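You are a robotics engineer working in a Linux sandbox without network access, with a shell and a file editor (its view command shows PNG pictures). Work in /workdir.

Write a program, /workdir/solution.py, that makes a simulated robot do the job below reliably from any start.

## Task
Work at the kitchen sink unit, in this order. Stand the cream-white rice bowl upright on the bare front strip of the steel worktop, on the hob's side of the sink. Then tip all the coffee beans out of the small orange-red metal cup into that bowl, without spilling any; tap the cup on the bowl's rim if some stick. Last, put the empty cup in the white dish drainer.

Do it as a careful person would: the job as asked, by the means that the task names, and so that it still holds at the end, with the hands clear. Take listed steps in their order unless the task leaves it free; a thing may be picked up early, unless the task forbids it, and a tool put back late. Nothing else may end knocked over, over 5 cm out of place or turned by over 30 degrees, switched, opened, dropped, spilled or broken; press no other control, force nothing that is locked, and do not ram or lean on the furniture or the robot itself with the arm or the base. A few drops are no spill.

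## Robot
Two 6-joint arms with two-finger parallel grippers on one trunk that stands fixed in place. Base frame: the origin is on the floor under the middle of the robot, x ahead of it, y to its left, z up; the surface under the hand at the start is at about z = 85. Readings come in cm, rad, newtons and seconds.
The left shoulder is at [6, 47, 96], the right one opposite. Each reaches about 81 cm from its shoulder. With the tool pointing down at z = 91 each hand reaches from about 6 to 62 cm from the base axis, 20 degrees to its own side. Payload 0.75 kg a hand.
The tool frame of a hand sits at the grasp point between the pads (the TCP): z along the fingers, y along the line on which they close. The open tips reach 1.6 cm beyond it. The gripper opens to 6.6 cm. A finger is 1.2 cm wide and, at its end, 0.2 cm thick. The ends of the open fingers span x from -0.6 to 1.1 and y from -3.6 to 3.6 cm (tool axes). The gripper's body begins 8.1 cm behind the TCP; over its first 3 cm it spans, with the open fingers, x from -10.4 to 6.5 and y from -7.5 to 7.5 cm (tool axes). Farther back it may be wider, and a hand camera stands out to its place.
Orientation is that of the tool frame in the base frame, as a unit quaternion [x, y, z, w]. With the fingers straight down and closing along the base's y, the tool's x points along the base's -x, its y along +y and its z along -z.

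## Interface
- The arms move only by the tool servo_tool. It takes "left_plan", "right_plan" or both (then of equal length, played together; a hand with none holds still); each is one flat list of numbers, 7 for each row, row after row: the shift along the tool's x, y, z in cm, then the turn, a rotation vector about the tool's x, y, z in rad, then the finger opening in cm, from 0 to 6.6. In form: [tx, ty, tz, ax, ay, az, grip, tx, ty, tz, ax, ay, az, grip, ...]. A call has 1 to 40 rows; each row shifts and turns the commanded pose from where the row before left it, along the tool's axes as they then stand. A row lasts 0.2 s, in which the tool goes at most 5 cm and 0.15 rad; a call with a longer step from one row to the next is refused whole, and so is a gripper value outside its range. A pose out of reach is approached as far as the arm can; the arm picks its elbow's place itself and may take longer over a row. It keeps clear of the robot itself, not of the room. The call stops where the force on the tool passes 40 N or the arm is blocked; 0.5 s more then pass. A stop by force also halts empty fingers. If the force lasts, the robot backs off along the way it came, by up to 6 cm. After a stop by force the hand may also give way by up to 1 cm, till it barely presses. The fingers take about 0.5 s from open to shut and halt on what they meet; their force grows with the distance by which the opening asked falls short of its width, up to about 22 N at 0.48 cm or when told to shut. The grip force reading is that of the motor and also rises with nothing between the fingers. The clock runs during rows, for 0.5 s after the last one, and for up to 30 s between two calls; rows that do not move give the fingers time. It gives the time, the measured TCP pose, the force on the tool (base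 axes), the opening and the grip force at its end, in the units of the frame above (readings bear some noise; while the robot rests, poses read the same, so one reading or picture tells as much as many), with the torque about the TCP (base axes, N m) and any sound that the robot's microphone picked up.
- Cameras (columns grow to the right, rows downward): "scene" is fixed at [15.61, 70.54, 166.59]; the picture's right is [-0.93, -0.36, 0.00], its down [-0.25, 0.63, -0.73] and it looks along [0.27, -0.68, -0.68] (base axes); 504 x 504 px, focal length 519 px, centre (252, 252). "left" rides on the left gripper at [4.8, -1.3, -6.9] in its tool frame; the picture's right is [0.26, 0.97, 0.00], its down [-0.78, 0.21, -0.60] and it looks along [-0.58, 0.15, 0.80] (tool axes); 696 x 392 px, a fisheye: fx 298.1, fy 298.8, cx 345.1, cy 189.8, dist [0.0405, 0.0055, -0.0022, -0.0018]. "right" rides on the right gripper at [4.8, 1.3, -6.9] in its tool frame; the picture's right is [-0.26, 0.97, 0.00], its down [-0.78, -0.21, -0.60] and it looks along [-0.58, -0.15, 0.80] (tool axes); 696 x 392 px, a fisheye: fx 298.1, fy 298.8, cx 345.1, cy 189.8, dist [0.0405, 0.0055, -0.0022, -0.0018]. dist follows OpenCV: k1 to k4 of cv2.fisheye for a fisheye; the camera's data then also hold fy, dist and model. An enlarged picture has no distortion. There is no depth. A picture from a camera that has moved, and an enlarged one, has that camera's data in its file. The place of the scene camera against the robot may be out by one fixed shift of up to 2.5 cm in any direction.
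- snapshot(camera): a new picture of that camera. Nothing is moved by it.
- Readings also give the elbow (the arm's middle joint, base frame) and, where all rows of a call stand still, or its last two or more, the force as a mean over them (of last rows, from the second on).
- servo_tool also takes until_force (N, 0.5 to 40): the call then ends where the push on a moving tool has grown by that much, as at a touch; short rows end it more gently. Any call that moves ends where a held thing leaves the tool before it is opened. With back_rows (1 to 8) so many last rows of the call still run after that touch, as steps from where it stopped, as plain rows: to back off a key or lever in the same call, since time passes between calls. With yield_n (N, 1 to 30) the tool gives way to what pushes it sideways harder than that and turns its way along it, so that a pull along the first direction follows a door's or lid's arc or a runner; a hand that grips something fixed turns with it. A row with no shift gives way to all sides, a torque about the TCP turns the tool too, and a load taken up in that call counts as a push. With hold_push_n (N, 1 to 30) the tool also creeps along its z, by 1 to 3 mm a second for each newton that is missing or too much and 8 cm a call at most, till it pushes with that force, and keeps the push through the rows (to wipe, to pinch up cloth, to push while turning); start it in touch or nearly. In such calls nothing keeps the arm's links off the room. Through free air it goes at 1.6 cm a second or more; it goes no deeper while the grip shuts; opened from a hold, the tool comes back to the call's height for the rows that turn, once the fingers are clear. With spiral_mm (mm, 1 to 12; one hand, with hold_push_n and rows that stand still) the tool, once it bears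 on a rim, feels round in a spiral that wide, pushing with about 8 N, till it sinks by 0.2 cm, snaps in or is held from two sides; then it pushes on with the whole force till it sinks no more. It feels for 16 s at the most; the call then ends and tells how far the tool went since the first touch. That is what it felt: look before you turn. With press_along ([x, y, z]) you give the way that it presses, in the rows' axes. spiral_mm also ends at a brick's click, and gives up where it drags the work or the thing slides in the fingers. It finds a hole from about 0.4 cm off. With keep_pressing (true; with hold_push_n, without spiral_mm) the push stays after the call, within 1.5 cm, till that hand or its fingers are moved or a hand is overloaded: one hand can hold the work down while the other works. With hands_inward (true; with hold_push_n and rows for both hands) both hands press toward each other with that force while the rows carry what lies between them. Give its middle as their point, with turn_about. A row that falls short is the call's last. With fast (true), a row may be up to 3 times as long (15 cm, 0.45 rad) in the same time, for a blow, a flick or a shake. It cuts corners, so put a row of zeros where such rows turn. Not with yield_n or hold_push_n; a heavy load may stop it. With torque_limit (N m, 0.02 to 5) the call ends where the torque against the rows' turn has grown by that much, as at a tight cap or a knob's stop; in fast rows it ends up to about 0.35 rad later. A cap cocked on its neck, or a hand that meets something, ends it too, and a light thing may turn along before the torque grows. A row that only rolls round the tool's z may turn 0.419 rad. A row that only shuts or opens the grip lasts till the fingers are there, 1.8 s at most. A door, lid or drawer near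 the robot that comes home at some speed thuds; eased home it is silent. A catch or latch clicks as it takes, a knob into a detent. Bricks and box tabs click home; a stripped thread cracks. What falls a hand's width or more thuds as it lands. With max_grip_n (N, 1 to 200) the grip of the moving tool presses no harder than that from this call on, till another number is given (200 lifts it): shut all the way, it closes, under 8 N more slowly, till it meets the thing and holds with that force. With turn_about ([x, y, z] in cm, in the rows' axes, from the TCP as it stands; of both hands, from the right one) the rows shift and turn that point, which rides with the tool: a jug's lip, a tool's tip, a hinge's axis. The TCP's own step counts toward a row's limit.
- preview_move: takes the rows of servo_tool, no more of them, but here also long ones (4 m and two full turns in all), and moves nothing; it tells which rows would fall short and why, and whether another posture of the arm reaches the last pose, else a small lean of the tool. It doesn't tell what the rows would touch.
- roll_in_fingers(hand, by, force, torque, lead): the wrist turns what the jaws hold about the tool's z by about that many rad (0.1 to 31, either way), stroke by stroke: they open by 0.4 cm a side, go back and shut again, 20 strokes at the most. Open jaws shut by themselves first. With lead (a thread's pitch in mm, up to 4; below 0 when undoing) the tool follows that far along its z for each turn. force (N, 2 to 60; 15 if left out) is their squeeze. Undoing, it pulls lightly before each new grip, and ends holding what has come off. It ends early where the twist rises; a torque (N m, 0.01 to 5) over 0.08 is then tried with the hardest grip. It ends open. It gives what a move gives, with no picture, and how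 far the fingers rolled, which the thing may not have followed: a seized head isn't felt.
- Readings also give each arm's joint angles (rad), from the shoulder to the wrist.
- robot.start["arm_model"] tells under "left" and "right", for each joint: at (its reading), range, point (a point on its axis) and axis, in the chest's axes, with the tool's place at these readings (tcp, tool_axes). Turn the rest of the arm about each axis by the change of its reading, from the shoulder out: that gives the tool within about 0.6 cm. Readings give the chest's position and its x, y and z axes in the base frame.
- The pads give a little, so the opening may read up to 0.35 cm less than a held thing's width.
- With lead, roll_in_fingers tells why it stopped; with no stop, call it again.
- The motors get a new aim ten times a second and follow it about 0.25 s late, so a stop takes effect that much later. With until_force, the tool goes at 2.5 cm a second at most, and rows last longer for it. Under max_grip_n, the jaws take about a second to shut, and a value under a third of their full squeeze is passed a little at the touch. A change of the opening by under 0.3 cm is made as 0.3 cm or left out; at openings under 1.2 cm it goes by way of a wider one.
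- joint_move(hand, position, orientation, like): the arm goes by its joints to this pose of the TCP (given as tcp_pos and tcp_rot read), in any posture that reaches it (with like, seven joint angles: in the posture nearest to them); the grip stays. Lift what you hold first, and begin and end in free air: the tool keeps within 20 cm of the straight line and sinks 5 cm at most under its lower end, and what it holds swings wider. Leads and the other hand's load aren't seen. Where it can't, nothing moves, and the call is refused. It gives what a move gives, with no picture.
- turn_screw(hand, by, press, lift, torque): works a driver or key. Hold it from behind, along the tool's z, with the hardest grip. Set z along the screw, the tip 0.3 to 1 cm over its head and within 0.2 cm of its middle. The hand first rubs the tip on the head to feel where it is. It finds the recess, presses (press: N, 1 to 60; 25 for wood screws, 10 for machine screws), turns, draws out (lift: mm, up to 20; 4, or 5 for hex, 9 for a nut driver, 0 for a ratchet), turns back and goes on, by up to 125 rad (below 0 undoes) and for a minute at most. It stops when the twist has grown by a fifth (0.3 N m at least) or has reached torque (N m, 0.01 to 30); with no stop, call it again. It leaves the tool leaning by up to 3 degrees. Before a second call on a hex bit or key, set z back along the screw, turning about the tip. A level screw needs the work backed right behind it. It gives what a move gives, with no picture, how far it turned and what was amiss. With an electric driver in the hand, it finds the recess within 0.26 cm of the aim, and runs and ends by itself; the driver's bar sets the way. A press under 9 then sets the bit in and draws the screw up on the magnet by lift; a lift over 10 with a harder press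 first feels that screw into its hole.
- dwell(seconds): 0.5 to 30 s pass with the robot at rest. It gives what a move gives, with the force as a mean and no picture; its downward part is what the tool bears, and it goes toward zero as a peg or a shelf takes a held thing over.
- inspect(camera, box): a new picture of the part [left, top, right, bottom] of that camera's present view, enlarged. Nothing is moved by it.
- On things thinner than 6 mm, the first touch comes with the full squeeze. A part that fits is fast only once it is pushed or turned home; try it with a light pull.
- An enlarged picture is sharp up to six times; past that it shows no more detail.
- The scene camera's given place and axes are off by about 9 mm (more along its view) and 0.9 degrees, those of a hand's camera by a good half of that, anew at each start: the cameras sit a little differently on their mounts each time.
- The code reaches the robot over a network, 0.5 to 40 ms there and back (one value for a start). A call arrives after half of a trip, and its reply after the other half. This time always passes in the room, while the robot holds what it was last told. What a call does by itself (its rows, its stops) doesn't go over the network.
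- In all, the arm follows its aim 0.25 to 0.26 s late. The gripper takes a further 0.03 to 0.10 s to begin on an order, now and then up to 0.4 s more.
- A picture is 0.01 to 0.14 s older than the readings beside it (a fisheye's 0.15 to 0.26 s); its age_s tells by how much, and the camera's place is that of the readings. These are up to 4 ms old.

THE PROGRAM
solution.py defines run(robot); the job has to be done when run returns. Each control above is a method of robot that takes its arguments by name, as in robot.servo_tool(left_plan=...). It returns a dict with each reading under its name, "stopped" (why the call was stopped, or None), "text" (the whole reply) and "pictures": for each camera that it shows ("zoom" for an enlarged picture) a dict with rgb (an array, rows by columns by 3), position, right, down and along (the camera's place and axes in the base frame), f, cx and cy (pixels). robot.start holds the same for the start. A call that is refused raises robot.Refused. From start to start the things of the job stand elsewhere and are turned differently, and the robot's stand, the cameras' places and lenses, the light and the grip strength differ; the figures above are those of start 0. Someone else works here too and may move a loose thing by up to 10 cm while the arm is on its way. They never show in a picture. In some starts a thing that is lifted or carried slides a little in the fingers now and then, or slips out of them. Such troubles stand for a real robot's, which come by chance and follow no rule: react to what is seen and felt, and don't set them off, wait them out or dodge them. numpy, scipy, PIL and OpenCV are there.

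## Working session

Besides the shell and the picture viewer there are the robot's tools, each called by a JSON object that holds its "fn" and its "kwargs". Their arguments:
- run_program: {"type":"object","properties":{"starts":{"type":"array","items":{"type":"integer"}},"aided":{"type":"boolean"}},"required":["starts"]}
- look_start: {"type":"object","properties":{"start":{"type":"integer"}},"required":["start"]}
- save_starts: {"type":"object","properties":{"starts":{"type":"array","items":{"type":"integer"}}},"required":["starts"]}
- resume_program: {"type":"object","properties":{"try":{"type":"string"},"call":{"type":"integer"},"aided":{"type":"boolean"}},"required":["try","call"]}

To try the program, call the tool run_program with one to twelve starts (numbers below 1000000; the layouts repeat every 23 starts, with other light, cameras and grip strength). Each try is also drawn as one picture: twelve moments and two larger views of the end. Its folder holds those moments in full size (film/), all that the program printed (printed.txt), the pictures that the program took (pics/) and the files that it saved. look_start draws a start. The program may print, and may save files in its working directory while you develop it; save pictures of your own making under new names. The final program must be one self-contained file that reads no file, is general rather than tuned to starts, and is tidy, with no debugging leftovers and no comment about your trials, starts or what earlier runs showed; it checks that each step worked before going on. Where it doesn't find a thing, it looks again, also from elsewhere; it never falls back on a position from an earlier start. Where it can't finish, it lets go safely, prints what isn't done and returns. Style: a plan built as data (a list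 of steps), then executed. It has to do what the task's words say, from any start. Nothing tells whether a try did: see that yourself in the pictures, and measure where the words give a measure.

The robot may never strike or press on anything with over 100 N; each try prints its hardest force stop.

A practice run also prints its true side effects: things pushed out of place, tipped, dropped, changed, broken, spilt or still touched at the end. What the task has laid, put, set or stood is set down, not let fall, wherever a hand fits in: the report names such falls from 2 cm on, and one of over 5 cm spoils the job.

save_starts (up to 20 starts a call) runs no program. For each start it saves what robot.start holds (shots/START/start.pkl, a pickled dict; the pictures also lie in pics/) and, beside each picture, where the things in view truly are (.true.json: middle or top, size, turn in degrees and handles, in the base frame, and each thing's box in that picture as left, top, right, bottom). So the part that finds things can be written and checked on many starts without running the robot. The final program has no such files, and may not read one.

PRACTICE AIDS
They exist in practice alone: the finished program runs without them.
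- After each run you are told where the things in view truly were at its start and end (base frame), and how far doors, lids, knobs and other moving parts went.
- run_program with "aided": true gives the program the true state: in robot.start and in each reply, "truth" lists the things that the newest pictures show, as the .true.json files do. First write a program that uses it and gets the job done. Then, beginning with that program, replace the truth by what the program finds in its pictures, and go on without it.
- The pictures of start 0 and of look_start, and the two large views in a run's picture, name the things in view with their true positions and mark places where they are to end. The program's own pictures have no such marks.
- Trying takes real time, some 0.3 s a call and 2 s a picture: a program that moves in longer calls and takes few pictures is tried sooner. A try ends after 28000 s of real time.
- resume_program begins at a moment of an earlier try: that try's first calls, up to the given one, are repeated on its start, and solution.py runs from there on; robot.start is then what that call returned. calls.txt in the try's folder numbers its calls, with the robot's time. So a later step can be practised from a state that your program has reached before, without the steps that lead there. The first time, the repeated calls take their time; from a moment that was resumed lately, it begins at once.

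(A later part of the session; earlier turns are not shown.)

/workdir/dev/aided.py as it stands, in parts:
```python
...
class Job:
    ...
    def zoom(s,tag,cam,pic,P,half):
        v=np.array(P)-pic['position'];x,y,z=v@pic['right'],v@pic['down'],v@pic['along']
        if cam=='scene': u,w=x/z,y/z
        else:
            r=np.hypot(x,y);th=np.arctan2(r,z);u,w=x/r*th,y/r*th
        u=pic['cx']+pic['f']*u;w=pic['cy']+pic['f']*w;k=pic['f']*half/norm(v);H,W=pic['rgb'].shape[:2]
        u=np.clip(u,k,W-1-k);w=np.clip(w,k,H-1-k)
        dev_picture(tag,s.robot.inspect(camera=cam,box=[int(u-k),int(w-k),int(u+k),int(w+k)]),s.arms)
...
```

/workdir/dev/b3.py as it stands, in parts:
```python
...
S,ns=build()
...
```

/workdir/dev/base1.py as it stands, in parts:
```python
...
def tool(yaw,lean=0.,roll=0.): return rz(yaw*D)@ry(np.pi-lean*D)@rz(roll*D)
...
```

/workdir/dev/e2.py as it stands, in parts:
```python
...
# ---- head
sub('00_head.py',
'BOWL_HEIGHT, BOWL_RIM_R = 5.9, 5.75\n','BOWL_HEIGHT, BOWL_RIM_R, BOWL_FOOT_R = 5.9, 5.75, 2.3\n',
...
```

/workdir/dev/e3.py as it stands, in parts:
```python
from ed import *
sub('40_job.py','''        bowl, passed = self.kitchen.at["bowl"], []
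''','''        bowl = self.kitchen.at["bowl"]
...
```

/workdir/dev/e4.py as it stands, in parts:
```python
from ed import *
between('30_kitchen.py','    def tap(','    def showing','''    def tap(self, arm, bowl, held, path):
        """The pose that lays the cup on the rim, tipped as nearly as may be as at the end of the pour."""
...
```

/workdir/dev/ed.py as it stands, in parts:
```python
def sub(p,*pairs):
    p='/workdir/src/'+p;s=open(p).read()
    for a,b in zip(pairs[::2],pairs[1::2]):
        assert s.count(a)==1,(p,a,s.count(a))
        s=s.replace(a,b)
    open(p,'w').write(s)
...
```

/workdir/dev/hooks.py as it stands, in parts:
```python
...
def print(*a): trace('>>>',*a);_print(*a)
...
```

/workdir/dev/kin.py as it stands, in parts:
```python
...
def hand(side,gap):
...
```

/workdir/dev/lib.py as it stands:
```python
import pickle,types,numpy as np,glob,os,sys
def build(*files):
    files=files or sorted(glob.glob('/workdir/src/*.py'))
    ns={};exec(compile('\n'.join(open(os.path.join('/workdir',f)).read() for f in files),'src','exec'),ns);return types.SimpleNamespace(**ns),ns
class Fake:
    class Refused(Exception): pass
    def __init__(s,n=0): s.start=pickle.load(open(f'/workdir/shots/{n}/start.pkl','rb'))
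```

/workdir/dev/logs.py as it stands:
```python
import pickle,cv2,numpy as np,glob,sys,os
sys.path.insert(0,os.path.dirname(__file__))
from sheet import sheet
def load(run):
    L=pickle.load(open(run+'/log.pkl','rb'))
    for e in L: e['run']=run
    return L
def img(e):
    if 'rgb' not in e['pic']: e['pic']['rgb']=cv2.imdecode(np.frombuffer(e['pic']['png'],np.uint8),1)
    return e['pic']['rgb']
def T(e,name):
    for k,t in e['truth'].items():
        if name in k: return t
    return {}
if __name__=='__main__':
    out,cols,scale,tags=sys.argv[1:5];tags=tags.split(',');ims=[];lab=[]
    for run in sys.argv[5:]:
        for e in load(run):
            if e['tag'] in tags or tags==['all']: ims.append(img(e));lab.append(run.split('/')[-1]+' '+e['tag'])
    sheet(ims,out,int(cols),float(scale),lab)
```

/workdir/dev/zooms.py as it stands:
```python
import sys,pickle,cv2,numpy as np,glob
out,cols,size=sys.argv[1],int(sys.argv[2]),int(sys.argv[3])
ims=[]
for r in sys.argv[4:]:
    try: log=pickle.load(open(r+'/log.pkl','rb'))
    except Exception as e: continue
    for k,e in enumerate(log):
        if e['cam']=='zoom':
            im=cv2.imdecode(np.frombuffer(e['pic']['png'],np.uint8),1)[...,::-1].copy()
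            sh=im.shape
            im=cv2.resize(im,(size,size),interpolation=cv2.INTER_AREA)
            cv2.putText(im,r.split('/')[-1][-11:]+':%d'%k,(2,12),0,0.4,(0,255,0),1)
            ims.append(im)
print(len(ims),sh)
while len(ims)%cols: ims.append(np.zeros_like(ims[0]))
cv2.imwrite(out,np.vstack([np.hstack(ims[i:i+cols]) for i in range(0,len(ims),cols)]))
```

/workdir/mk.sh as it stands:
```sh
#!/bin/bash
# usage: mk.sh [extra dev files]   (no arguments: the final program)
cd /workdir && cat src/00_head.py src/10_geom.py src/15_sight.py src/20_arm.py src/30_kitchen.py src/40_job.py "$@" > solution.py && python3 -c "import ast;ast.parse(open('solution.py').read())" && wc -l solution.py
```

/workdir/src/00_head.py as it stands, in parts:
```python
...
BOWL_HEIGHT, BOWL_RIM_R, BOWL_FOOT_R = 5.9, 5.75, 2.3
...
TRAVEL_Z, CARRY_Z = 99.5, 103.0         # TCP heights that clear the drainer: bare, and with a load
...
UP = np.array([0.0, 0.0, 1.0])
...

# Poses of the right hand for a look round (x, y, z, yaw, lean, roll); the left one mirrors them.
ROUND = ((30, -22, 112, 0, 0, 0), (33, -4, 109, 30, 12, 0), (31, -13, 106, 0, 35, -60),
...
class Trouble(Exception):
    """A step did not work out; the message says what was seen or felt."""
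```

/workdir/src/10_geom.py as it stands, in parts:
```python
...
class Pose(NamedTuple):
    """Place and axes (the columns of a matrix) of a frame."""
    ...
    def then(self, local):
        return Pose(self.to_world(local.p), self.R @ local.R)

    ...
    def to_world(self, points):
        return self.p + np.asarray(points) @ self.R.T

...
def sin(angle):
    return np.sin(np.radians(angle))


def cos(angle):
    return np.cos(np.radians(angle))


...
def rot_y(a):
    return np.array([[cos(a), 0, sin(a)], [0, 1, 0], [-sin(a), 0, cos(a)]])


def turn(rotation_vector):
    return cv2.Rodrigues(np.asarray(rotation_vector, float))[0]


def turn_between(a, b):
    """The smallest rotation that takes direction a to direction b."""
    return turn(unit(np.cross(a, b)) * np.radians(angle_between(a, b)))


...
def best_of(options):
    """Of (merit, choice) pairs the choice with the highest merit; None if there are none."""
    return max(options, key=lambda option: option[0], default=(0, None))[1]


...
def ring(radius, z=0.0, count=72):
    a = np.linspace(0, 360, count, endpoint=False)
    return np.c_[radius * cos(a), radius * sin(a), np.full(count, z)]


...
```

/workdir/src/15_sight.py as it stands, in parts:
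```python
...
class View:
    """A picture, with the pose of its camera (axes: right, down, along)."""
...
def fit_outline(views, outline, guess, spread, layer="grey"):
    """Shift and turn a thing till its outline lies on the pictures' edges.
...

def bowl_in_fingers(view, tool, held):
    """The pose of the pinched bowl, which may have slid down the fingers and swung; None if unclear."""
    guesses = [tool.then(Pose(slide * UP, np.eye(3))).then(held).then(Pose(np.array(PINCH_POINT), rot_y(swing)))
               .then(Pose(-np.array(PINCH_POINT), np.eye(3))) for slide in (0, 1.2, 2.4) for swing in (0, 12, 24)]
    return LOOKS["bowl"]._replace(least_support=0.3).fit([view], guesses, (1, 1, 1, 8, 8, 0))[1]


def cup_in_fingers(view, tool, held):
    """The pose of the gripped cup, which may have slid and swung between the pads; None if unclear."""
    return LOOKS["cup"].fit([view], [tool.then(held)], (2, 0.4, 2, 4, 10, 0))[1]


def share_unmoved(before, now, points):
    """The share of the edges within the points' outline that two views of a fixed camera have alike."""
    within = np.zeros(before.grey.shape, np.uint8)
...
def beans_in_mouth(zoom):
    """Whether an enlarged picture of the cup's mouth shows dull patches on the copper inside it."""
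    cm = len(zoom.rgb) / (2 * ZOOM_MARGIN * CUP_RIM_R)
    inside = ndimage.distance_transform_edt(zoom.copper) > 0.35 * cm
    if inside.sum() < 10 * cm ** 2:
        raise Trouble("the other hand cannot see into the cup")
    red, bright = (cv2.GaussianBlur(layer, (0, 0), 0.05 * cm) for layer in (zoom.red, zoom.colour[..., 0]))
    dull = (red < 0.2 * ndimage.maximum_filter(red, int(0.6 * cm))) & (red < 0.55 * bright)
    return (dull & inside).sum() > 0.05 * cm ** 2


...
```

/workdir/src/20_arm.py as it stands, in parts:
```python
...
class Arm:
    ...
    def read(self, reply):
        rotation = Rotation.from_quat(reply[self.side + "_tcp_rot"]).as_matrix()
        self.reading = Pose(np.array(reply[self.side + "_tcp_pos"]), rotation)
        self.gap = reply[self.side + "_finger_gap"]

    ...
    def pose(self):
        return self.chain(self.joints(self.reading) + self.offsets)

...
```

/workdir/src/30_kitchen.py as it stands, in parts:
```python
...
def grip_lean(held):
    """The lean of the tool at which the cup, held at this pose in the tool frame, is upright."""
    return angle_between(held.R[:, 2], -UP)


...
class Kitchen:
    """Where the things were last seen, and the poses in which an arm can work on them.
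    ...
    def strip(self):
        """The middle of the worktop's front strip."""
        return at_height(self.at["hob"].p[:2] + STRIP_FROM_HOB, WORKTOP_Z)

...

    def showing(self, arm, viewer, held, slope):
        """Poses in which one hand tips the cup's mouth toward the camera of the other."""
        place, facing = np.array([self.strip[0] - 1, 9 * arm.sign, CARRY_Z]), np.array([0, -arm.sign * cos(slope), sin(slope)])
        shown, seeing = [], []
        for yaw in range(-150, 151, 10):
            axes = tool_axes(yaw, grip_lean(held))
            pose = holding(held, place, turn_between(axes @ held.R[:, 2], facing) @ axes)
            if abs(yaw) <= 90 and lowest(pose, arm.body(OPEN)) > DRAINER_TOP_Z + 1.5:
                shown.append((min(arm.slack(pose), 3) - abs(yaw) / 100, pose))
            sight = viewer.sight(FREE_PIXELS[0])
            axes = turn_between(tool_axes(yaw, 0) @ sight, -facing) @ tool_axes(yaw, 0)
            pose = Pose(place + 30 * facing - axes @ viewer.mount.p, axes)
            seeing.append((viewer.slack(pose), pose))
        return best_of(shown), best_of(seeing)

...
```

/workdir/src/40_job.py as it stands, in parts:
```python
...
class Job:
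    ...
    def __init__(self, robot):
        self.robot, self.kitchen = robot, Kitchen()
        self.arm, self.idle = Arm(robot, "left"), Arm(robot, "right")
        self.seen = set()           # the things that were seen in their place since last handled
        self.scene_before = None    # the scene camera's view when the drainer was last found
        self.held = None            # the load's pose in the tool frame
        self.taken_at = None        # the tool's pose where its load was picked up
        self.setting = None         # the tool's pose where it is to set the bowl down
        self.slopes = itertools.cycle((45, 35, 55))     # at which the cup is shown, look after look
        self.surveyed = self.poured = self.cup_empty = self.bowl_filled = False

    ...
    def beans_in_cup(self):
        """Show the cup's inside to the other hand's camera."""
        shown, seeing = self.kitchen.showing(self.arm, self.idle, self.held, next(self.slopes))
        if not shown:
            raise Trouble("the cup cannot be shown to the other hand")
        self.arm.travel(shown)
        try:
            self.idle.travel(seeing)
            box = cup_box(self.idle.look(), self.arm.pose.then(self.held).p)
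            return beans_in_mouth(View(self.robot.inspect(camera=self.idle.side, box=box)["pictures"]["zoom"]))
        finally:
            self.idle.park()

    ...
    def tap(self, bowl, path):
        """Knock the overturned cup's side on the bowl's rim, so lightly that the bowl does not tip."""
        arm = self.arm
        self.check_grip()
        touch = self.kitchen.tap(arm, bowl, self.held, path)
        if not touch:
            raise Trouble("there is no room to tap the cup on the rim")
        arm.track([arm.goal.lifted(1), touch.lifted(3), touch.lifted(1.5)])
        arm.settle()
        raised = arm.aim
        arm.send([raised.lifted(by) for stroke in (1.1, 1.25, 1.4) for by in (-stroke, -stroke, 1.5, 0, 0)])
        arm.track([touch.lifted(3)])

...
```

View /tmp/s.png

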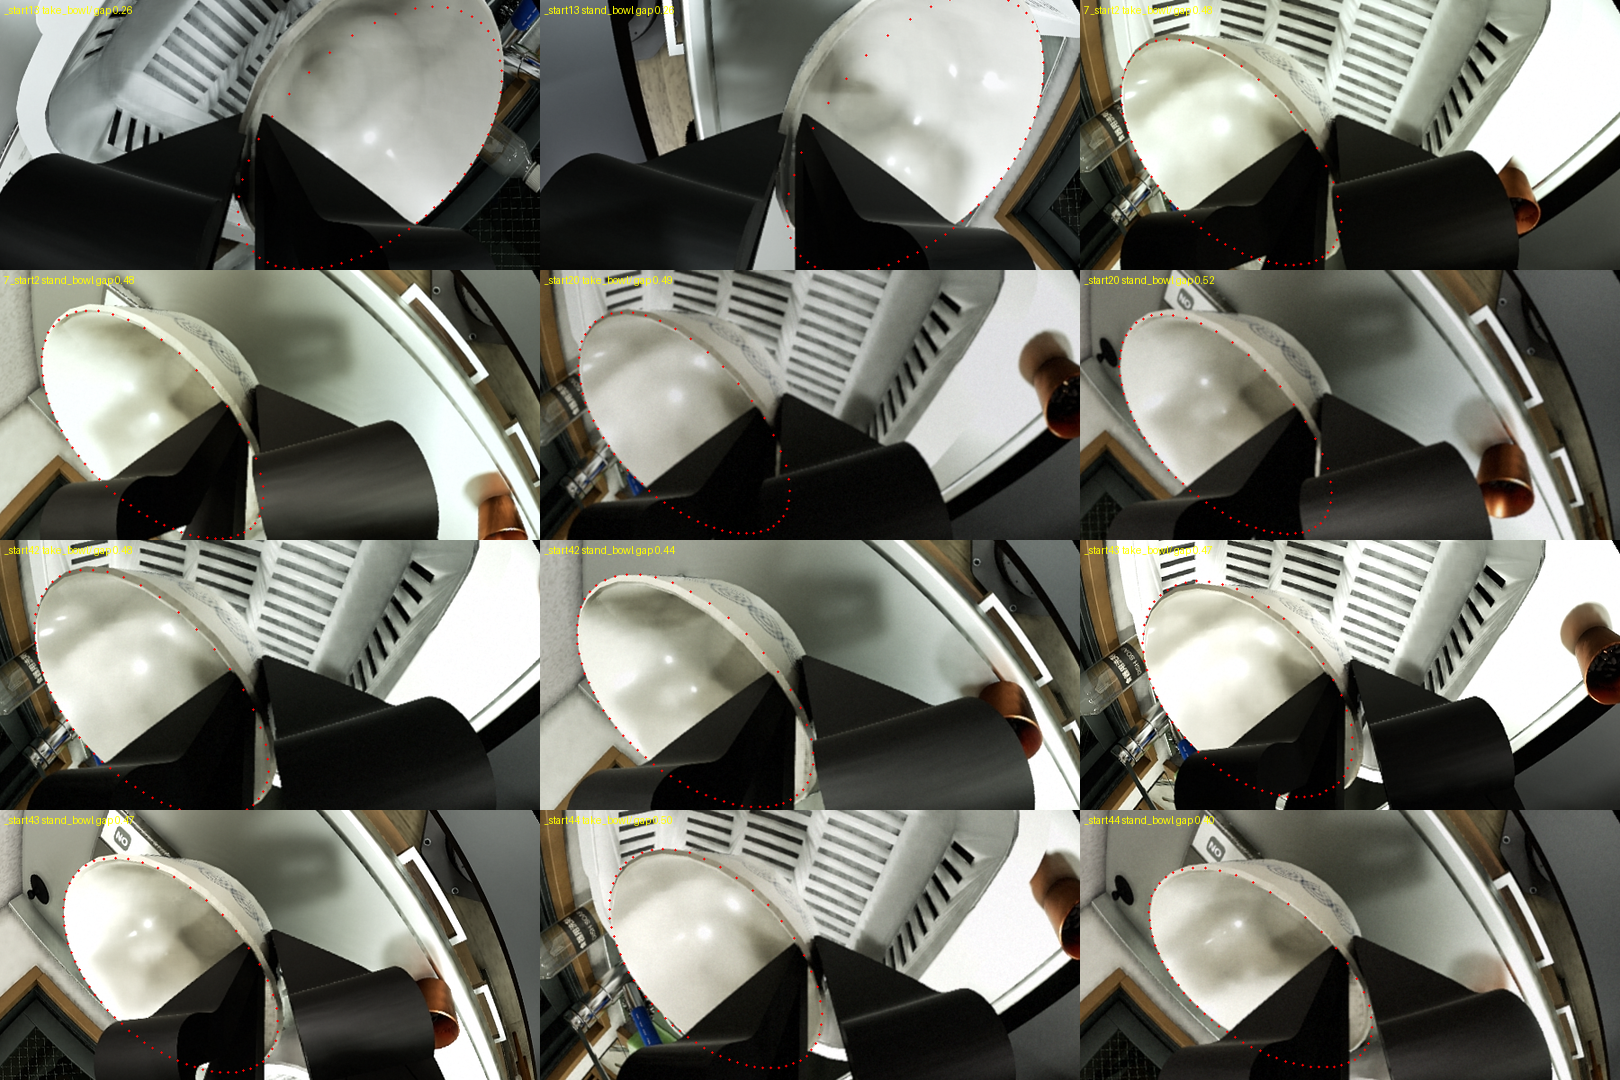

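```bash
cd /workdir/dev; cat ed.py; python3 - <<'EOF'
from ed import *
import re
p='../src/15_sight.py';s=open(p).read()
a=s.index('def bowl_in_fingers');b=s.index('def cup_in_fingers')
s=s[:a]+'''def bowl_in_fingers(view, tool, held):
    """The pose of the pinched bowl, which may have slid down the fingers and swung; None if unclear."""
    rim, options = held.to_world(ring(BOWL_RIM_R, count=160)), []
    shows = rim[:, 0] > -1.5
    outline = rim[shows], np.roll(rim, -1, 0)[shows]
    for slide, swing in itertools.product((0, 0.8, 1.6, 2.4), (0, 15)):
        guess = tool.then(Pose(slide * UP, turn([np.radians(swing) * np.sign(held.p[1]), 0, 0])))
        pose, [support] = fit_outline([view], lambda eye: outline, guess, (0.3, 0.15, 0.4, 3, 4, 0))
        if support > 0.45:
            options.append((support - slide / 30 - swing / 300, pose.then(held)))
    return best_of(options)


'''+s[b:]
open(p,'w').write(s)
EOF
cd ..; python3 dev/zooms.py /tmp/z.png 6 270 runs/017*; grep -h -B8 "BEANS_IN_CUP" runs/017*/trace.txt | grep -c .; for r in runs/017*; do echo $r; grep -h "HELD cup\|BEANS_IN_CUP" $r/trace.txt | awk '/HELD/{l=$0} /BEANS/{print l, $0}' | cut -c1-60,110-; done
```

```text
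def sub(p,*pairs):
    p='/workdir/src/'+p;s=open(p).read()
    for a,b in zip(pairs[::2],pairs[1::2]):
        assert s.count(a)==1,(p,a,s.count(a))
        s=s.replace(a,b)
    open(p,'w').write(s)
def between(p,a,b,new):
    p='/workdir/src/'+p;s=open(p).read();i=s.index(a);j=s.index(b,i) if b else len(s)
    open(p,'w').write(s[:i]+new+s[j:])
11 (696, 696, 3)
109
runs/017_start13
      HELD cup [-1.84 -0.05 -1.4 ] lean 56 tilt 88 mid [37.2EANS_IN_CUP False
runs/017_start2
      HELD cup [-1.46 -0.1  -0.83] lean 55 tilt 88 mid [ 33.   BEANS_IN_CUP True
      HELD cup [-1.44 -0.17 -0.78] lean 57 tilt 110 mid [ 32     BEANS_IN_CUP True
      HELD cup [-1.42 -0.17 -0.82] lean 56 tilt 129 mid [ 31     BEANS_IN_CUP False
runs/017_start20
      HELD cup [-1.97 -0.09 -0.65] lean 66 tilt 95 mid [ 34.   BEANS_IN_CUP True
      HELD cup [-2.66 -0.01 -0.93] lean 69 tilt 109 mid [ 33     BEANS_IN_CUP False
runs/017_start42
      HELD cup [-1.75 -0.05 -1.1 ] lean 61 tilt 93 mid [ 33.   BEANS_IN_CUP False
runs/017_start43
      HELD cup [-1.59 -0.09 -0.78] lean 60 tilt 90 mid [ 34.   BEANS_IN_CUP False
runs/017_start44
      HELD cup [-1.78  0.06 -0.97] lean 57 tilt 89 mid [ 34.   BEANS_IN_CUP True
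      HELD cup [-2.86  0.06 -1.67] lean 54 tilt 113 mid [ 33     BEANS_IN_CUP True
      HELD cup [-3.78  0.03 -2.54] lean 47 tilt 124 mid [ 32     BEANS_IN_CUP False
```

View /tmp/z.png

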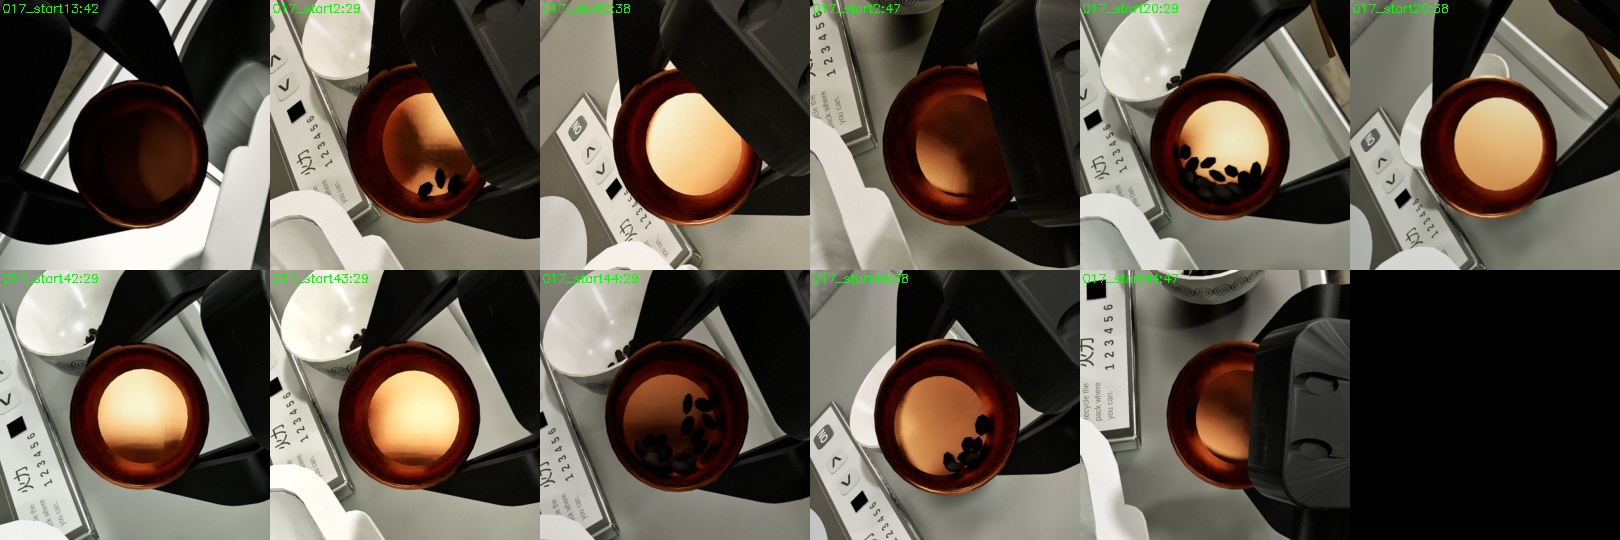

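```bash
cd /workdir/dev; cat b1.py; python3 b1.py | tail -3; cat > b7.py <<'EOF'
from b3 import *
Z=pickle.load(open('/tmp/zooms.pkl','rb'))
for n,p in Z:
    z=S.View(p);cm = len(z.rgb) / (2 * S.ZOOM_MARGIN * S.CUP_RIM_R)
    d=S.ndimage.distance_transform_edt(z.copper);ins=d>0.35*cm
    print(n,'area %.1f'%(ins.sum()/cm**2),'r %.2f'%(d.max()/cm),'round %.2f'%(np.pi*(d.max()-0.35*cm)**2/max(ins.sum(),1)))
EOF
python3 b7.py
```

```text
import sys;sys.path.insert(0,'dev')
from logs import *
from lib import *
S,ns=build()
Z=[]
for r in sorted(glob.glob('runs/01[3-9]*')+glob.glob('runs/0[2-9]*')):
    if not os.path.exists(r+'/log.pkl'): continue
    for k,e in enumerate(load(r)):
        if e['cam']=='zoom':
            img(e);Z.append((r[5:]+':%d'%k,e['pic']))
pickle.dump(Z,open('/tmp/zooms.pkl','wb'))
rows=[]
for n,p in [Z[i] for i in (0,1,7,10,13,19,24)]:
    v=S.View(p);c=cv2.GaussianBlur(v.colour,(0,0),2)
    R,G,B=c[...,0],c[...,1],c[...,2]
    t=lambda a:cv2.applyColorMap(np.clip(a,0,255).astype(np.uint8),cv2.COLORMAP_TURBO)
    ims=[(255*(p['rgb'][...,::-1]/255)**0.5).astype(np.uint8),t((G-B)*10),t(255*(G+1)/(R+3)),t((R-G)*4),t(G*5)]
    rows.append(np.vstack([cv2.resize(i[120:-120,120:-120],(200,200),interpolation=cv2.INTER_AREA) for i in ims]))
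cv2.imwrite('/tmp/b.png',np.hstack(rows))Traceback (most recent call last):
  File "/workdir/dev/b1.py", line 13, in <module>
    for n,p in [Z[i] for i in (0,1,7,10,13,19,24)]:
                ~^^^
IndexError: list index out of range
```

```bash
cd /workdir; head -11 dev/b1.py > dev/b1.tmp; mv dev/b1.tmp dev/b1.py; python3 dev/b1.py; cd dev; python3 b7.py
```

```text
013_start25:26 area 20.2 r 2.75 round 0.90
013_start36:45 area 19.0 r 2.68 round 0.90
013_start38:26 area 20.1 r 2.75 round 0.90
014_start25:27 area 20.2 r 2.75 round 0.89
014_start34:27 area 18.7 r 2.67 round 0.91
014_start35:27 area 19.6 r 2.73 round 0.91
014_start37:27 area 17.6 r 2.61 round 0.91
014_start39:27 area 18.8 r 2.71 round 0.93
014_start40:27 area 18.6 r 2.69 round 0.93
014_start41:27 area 21.3 r 2.83 round 0.91
014_start59:40 area 18.8 r 2.68 round 0.91
015_start2:27 area 20.8 r 2.77 round 0.89
015_start2:35 area 22.0 r 2.84 round 0.88
015_start2:43 area 21.4 r 2.80 round 0.88
015_start2:51 area 22.0 r 2.84 round 0.88
015_start2:60 area 21.8 r 2.83 round 0.89
015_start20:27 area 17.7 r 2.63 round 0.92
015_start20:35 area 18.7 r 2.68 round 0.91
015_start20:43 area 18.7 r 2.68 round 0.92
015_start20:51 area 17.1 r 2.59 round 0.92
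015_start20:60 area 17.4 r 2.61 round 0.92
015_start7:27 area 20.6 r 2.79 round 0.91
015_start7:35 area 20.5 r 2.78 round 0.91
015_start7:43 area 20.2 r 2.76 round 0.90
015_start7:51 area 20.5 r 2.78 round 0.90
015_start7:60 area 20.6 r 2.78 round 0.90
017_start13:42 area 18.4 r 2.56 round 0.83
017_start2:29 area 16.8 r 2.15 round 0.61
017_start2:38 area 18.7 r 2.37 round 0.69
017_start2:47 area 18.0 r 2.26 round 0.64
017_start20:29 area 18.6 r 2.68 round 0.92
017_start20:38 area 17.5 r 2.63 round 0.93
017_start42:29 area 18.5 r 2.68 round 0.92
017_start43:29 area 19.1 r 2.72 round 0.92
017_start44:29 area 20.1 r 2.76 round 0.91
017_start44:38 area 20.8 r 2.79 round 0.90
017_start44:47 area 11.6 r 1.74 round 0.52
```

```bash
cd /workdir/dev; python3 - <<'EOF'
from ed import *
sub('15_sight.py','''    inside = ndimage.distance_transform_edt(zoom.copper) > 0.35 * cm
    if inside.sum() < 10 * cm ** 2:
        raise Trouble("the other hand cannot see into the cup")
''','''    depth = ndimage.distance_transform_edt(zoom.copper) - 0.35 * cm
    inside = depth > 0
    if np.pi * depth.max() ** 2 < max(0.78 * inside.sum(), 10 * cm ** 2):
        raise Trouble("the other hand does not see the whole of the cup's mouth")
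''')
sub('30_kitchen.py','''    def showing(self, arm, viewer, held, slope):
        """Poses in which one hand tips the cup's mouth toward the camera of the other."""
        place, facing = np.array([self.strip[0] - 1, 9 * arm.sign, CARRY_Z]), np.array([0, -arm.sign * cos(slope), sin(slope)])
        shown, seeing = [], []
''','''    def showing(self, arm, viewer, held, slope, aside):
        """Poses in which one hand tips the cup's mouth toward the camera of the other.

        The line of sight rises by slope, and keeps at least the angle aside off the holding hand.
        """
        place = np.array([self.strip[0] - 1, 9 * arm.sign, CARRY_Z])
        facing = np.array([0, -arm.sign * cos(slope), sin(slope)])
        opening = rot_y(max(0.0, aside - grip_lean(held))) @ held.R[:, 2]
        shown, seeing = [], []
''','turn_between(axes @ held.R[:, 2], facing) @ axes)','turn_between(axes @ opening, facing) @ axes)')
sub('40_job.py','''        self.slopes = itertools.cycle((45, 35, 55))     # at which the cup is shown, look after look
''','''        self.showings = itertools.cycle(SHOWINGS)
''','self.held, next(self.slopes))','self.held, *next(self.showings))')
sub('00_head.py','''# Poses of the right hand''','''# Ways to show the cup to the other hand, one after the other (slope, aside; see Kitchen.showing).
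SHOWINGS = ((45, 64), (35, 70), (55, 67))

# Poses of the right hand''')
EOF
cd ..; grep -n "tap" runs/017_start2/trace.txt | cut -c1-230 | sed -e 's/  */ /g' | head -40
```

```text
273:188 r 251.0 empty_cup/pour/tap/check_grip p [ 32.18 -38.57 95. ] -goal [-0.03 -0. 0.03] F [ 3. -1. 3.] gap 5.15 B [32.2, -37.7, 88.0] 0 C [33.5, -39.7, 95.1] 108
274:189 PIC 36 empty_cup/pour/tap/check_grip
277: PLAN tap right 0.0s (array([ 33.99, -40.95, 93.07]), '-50/54')
278:190 r 252.4 empty_cup/pour/tap/track p [ 33.83 -40.88 95.62] -goal [-0.15 0.07 -0.45] F [ 7. 11. -3.] gap 5.15 B [32.2, -37.7, 88.0] 0 C [35.1, -42.0, 95.7] 108
279:191 r 253.4 empty_cup/pour/tap/track p [ 34.01 -40.87 94.97] -goal [0.02 0.08 0.4 ] F [-1. 4. 6.] gap 5.15 B [32.2, -37.7, 88.0] 0 C [35.3, -42.0, 95.1] 108
280:192 r 254.3 empty_cup/pour/tap/settle p [ 34.02 -40.97 94.62] -goal [ 0.04 -0.02 0.05] F [0. 4. 6.] gap 5.15 B [32.2, -37.7, 88.0] 0 C [35.3, -42.1, 94.7] 108
281:193 r 257.8 empty_cup/pour/tap p [ 33.92 -41.11 94.46] -goal [-0.07 -0.16 -0.11] F [-1. 1. 5.] gap 5.15 B [32.3, -37.7, 88.0] 0 C [35.2, -42.2, 94.6] 108
282:194 r 258.7 empty_cup/pour/tap/track p [ 33.78 -41.25 95.24] -goal [-0.2 -0.3 -0.83] F [ 1. -1. -9.] gap 5.15 B [32.3, -37.7, 88.0] 0 C [35.1, -42.4, 95.3] 108
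346:242 r 327.6 empty_cup/pour/tap/check_grip p [ 31.42 -37.67 94.9 ] -goal [-0.04 -0.07 -0.07] F [-1. -4. 3.] gap 5.15 B [32.3, -37.7, 88.0] 0 C [32.7, -38.7, 95.3] 127
347:243 PIC 45 empty_cup/pour/tap/check_grip
350: PLAN tap right 0.0s (array([ 33.55, -40.41, 92.47]), '-50/73')
351:244 r 329.1 empty_cup/pour/tap/track p [ 33.03 -39.45 95.29] -goal [-0. 0.26 -0.3 ] F [ 5. 11. -7.] gap 5.15 B [32.3, -37.7, 88.0] 0 C [34.3, -40.5, 95.7] 128
352:245 r 330.2 empty_cup/pour/tap/track p [ 33.54 -40.33 94.37] -goal [-0.01 0.08 0.4 ] F [-1. 3. 6.] gap 5.15 B [32.3, -37.7, 88.0] 0 C [34.8, -41.4, 94.8] 128
353:246 r 331.1 empty_cup/pour/tap/settle p [ 33.59 -40.42 93.99] -goal [ 0.04 -0.01 0.02] F [0. 4. 5.] gap 5.15 B [32.3, -37.7, 88.0] 0 C [34.8, -41.5, 94.4] 128
354:247 r 334.6 empty_cup/pour/tap p [ 33.58 -40.58 94. ] -goal [ 0.03 -0.17 0.03] F [-1. -0. 3.] gap 5.15 B [32.3, -37.7, 88.0] 0 C [34.8, -41.7, 94.4] 128
355:248 r 335.5 empty_cup/pour/tap/track p [ 33.52 -40.66 94.72] -goal [-0.03 -0.25 -0.75] F [ 0. -3. -10.] gap 5.15 B [32.3, -37.7, 88.0] 0 C [34.8, -41.7, 95.1] 128
```

```bash
cd /workdir/dev; python3 - <<'EOF'
from ed import *
sub('40_job.py','(1.1, 1.25, 1.4)','(1.3, 1.5, 1.7)')
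EOF
cd ..; ./mk.sh dev/hooks.py
```

```text
1358 solution.py
```

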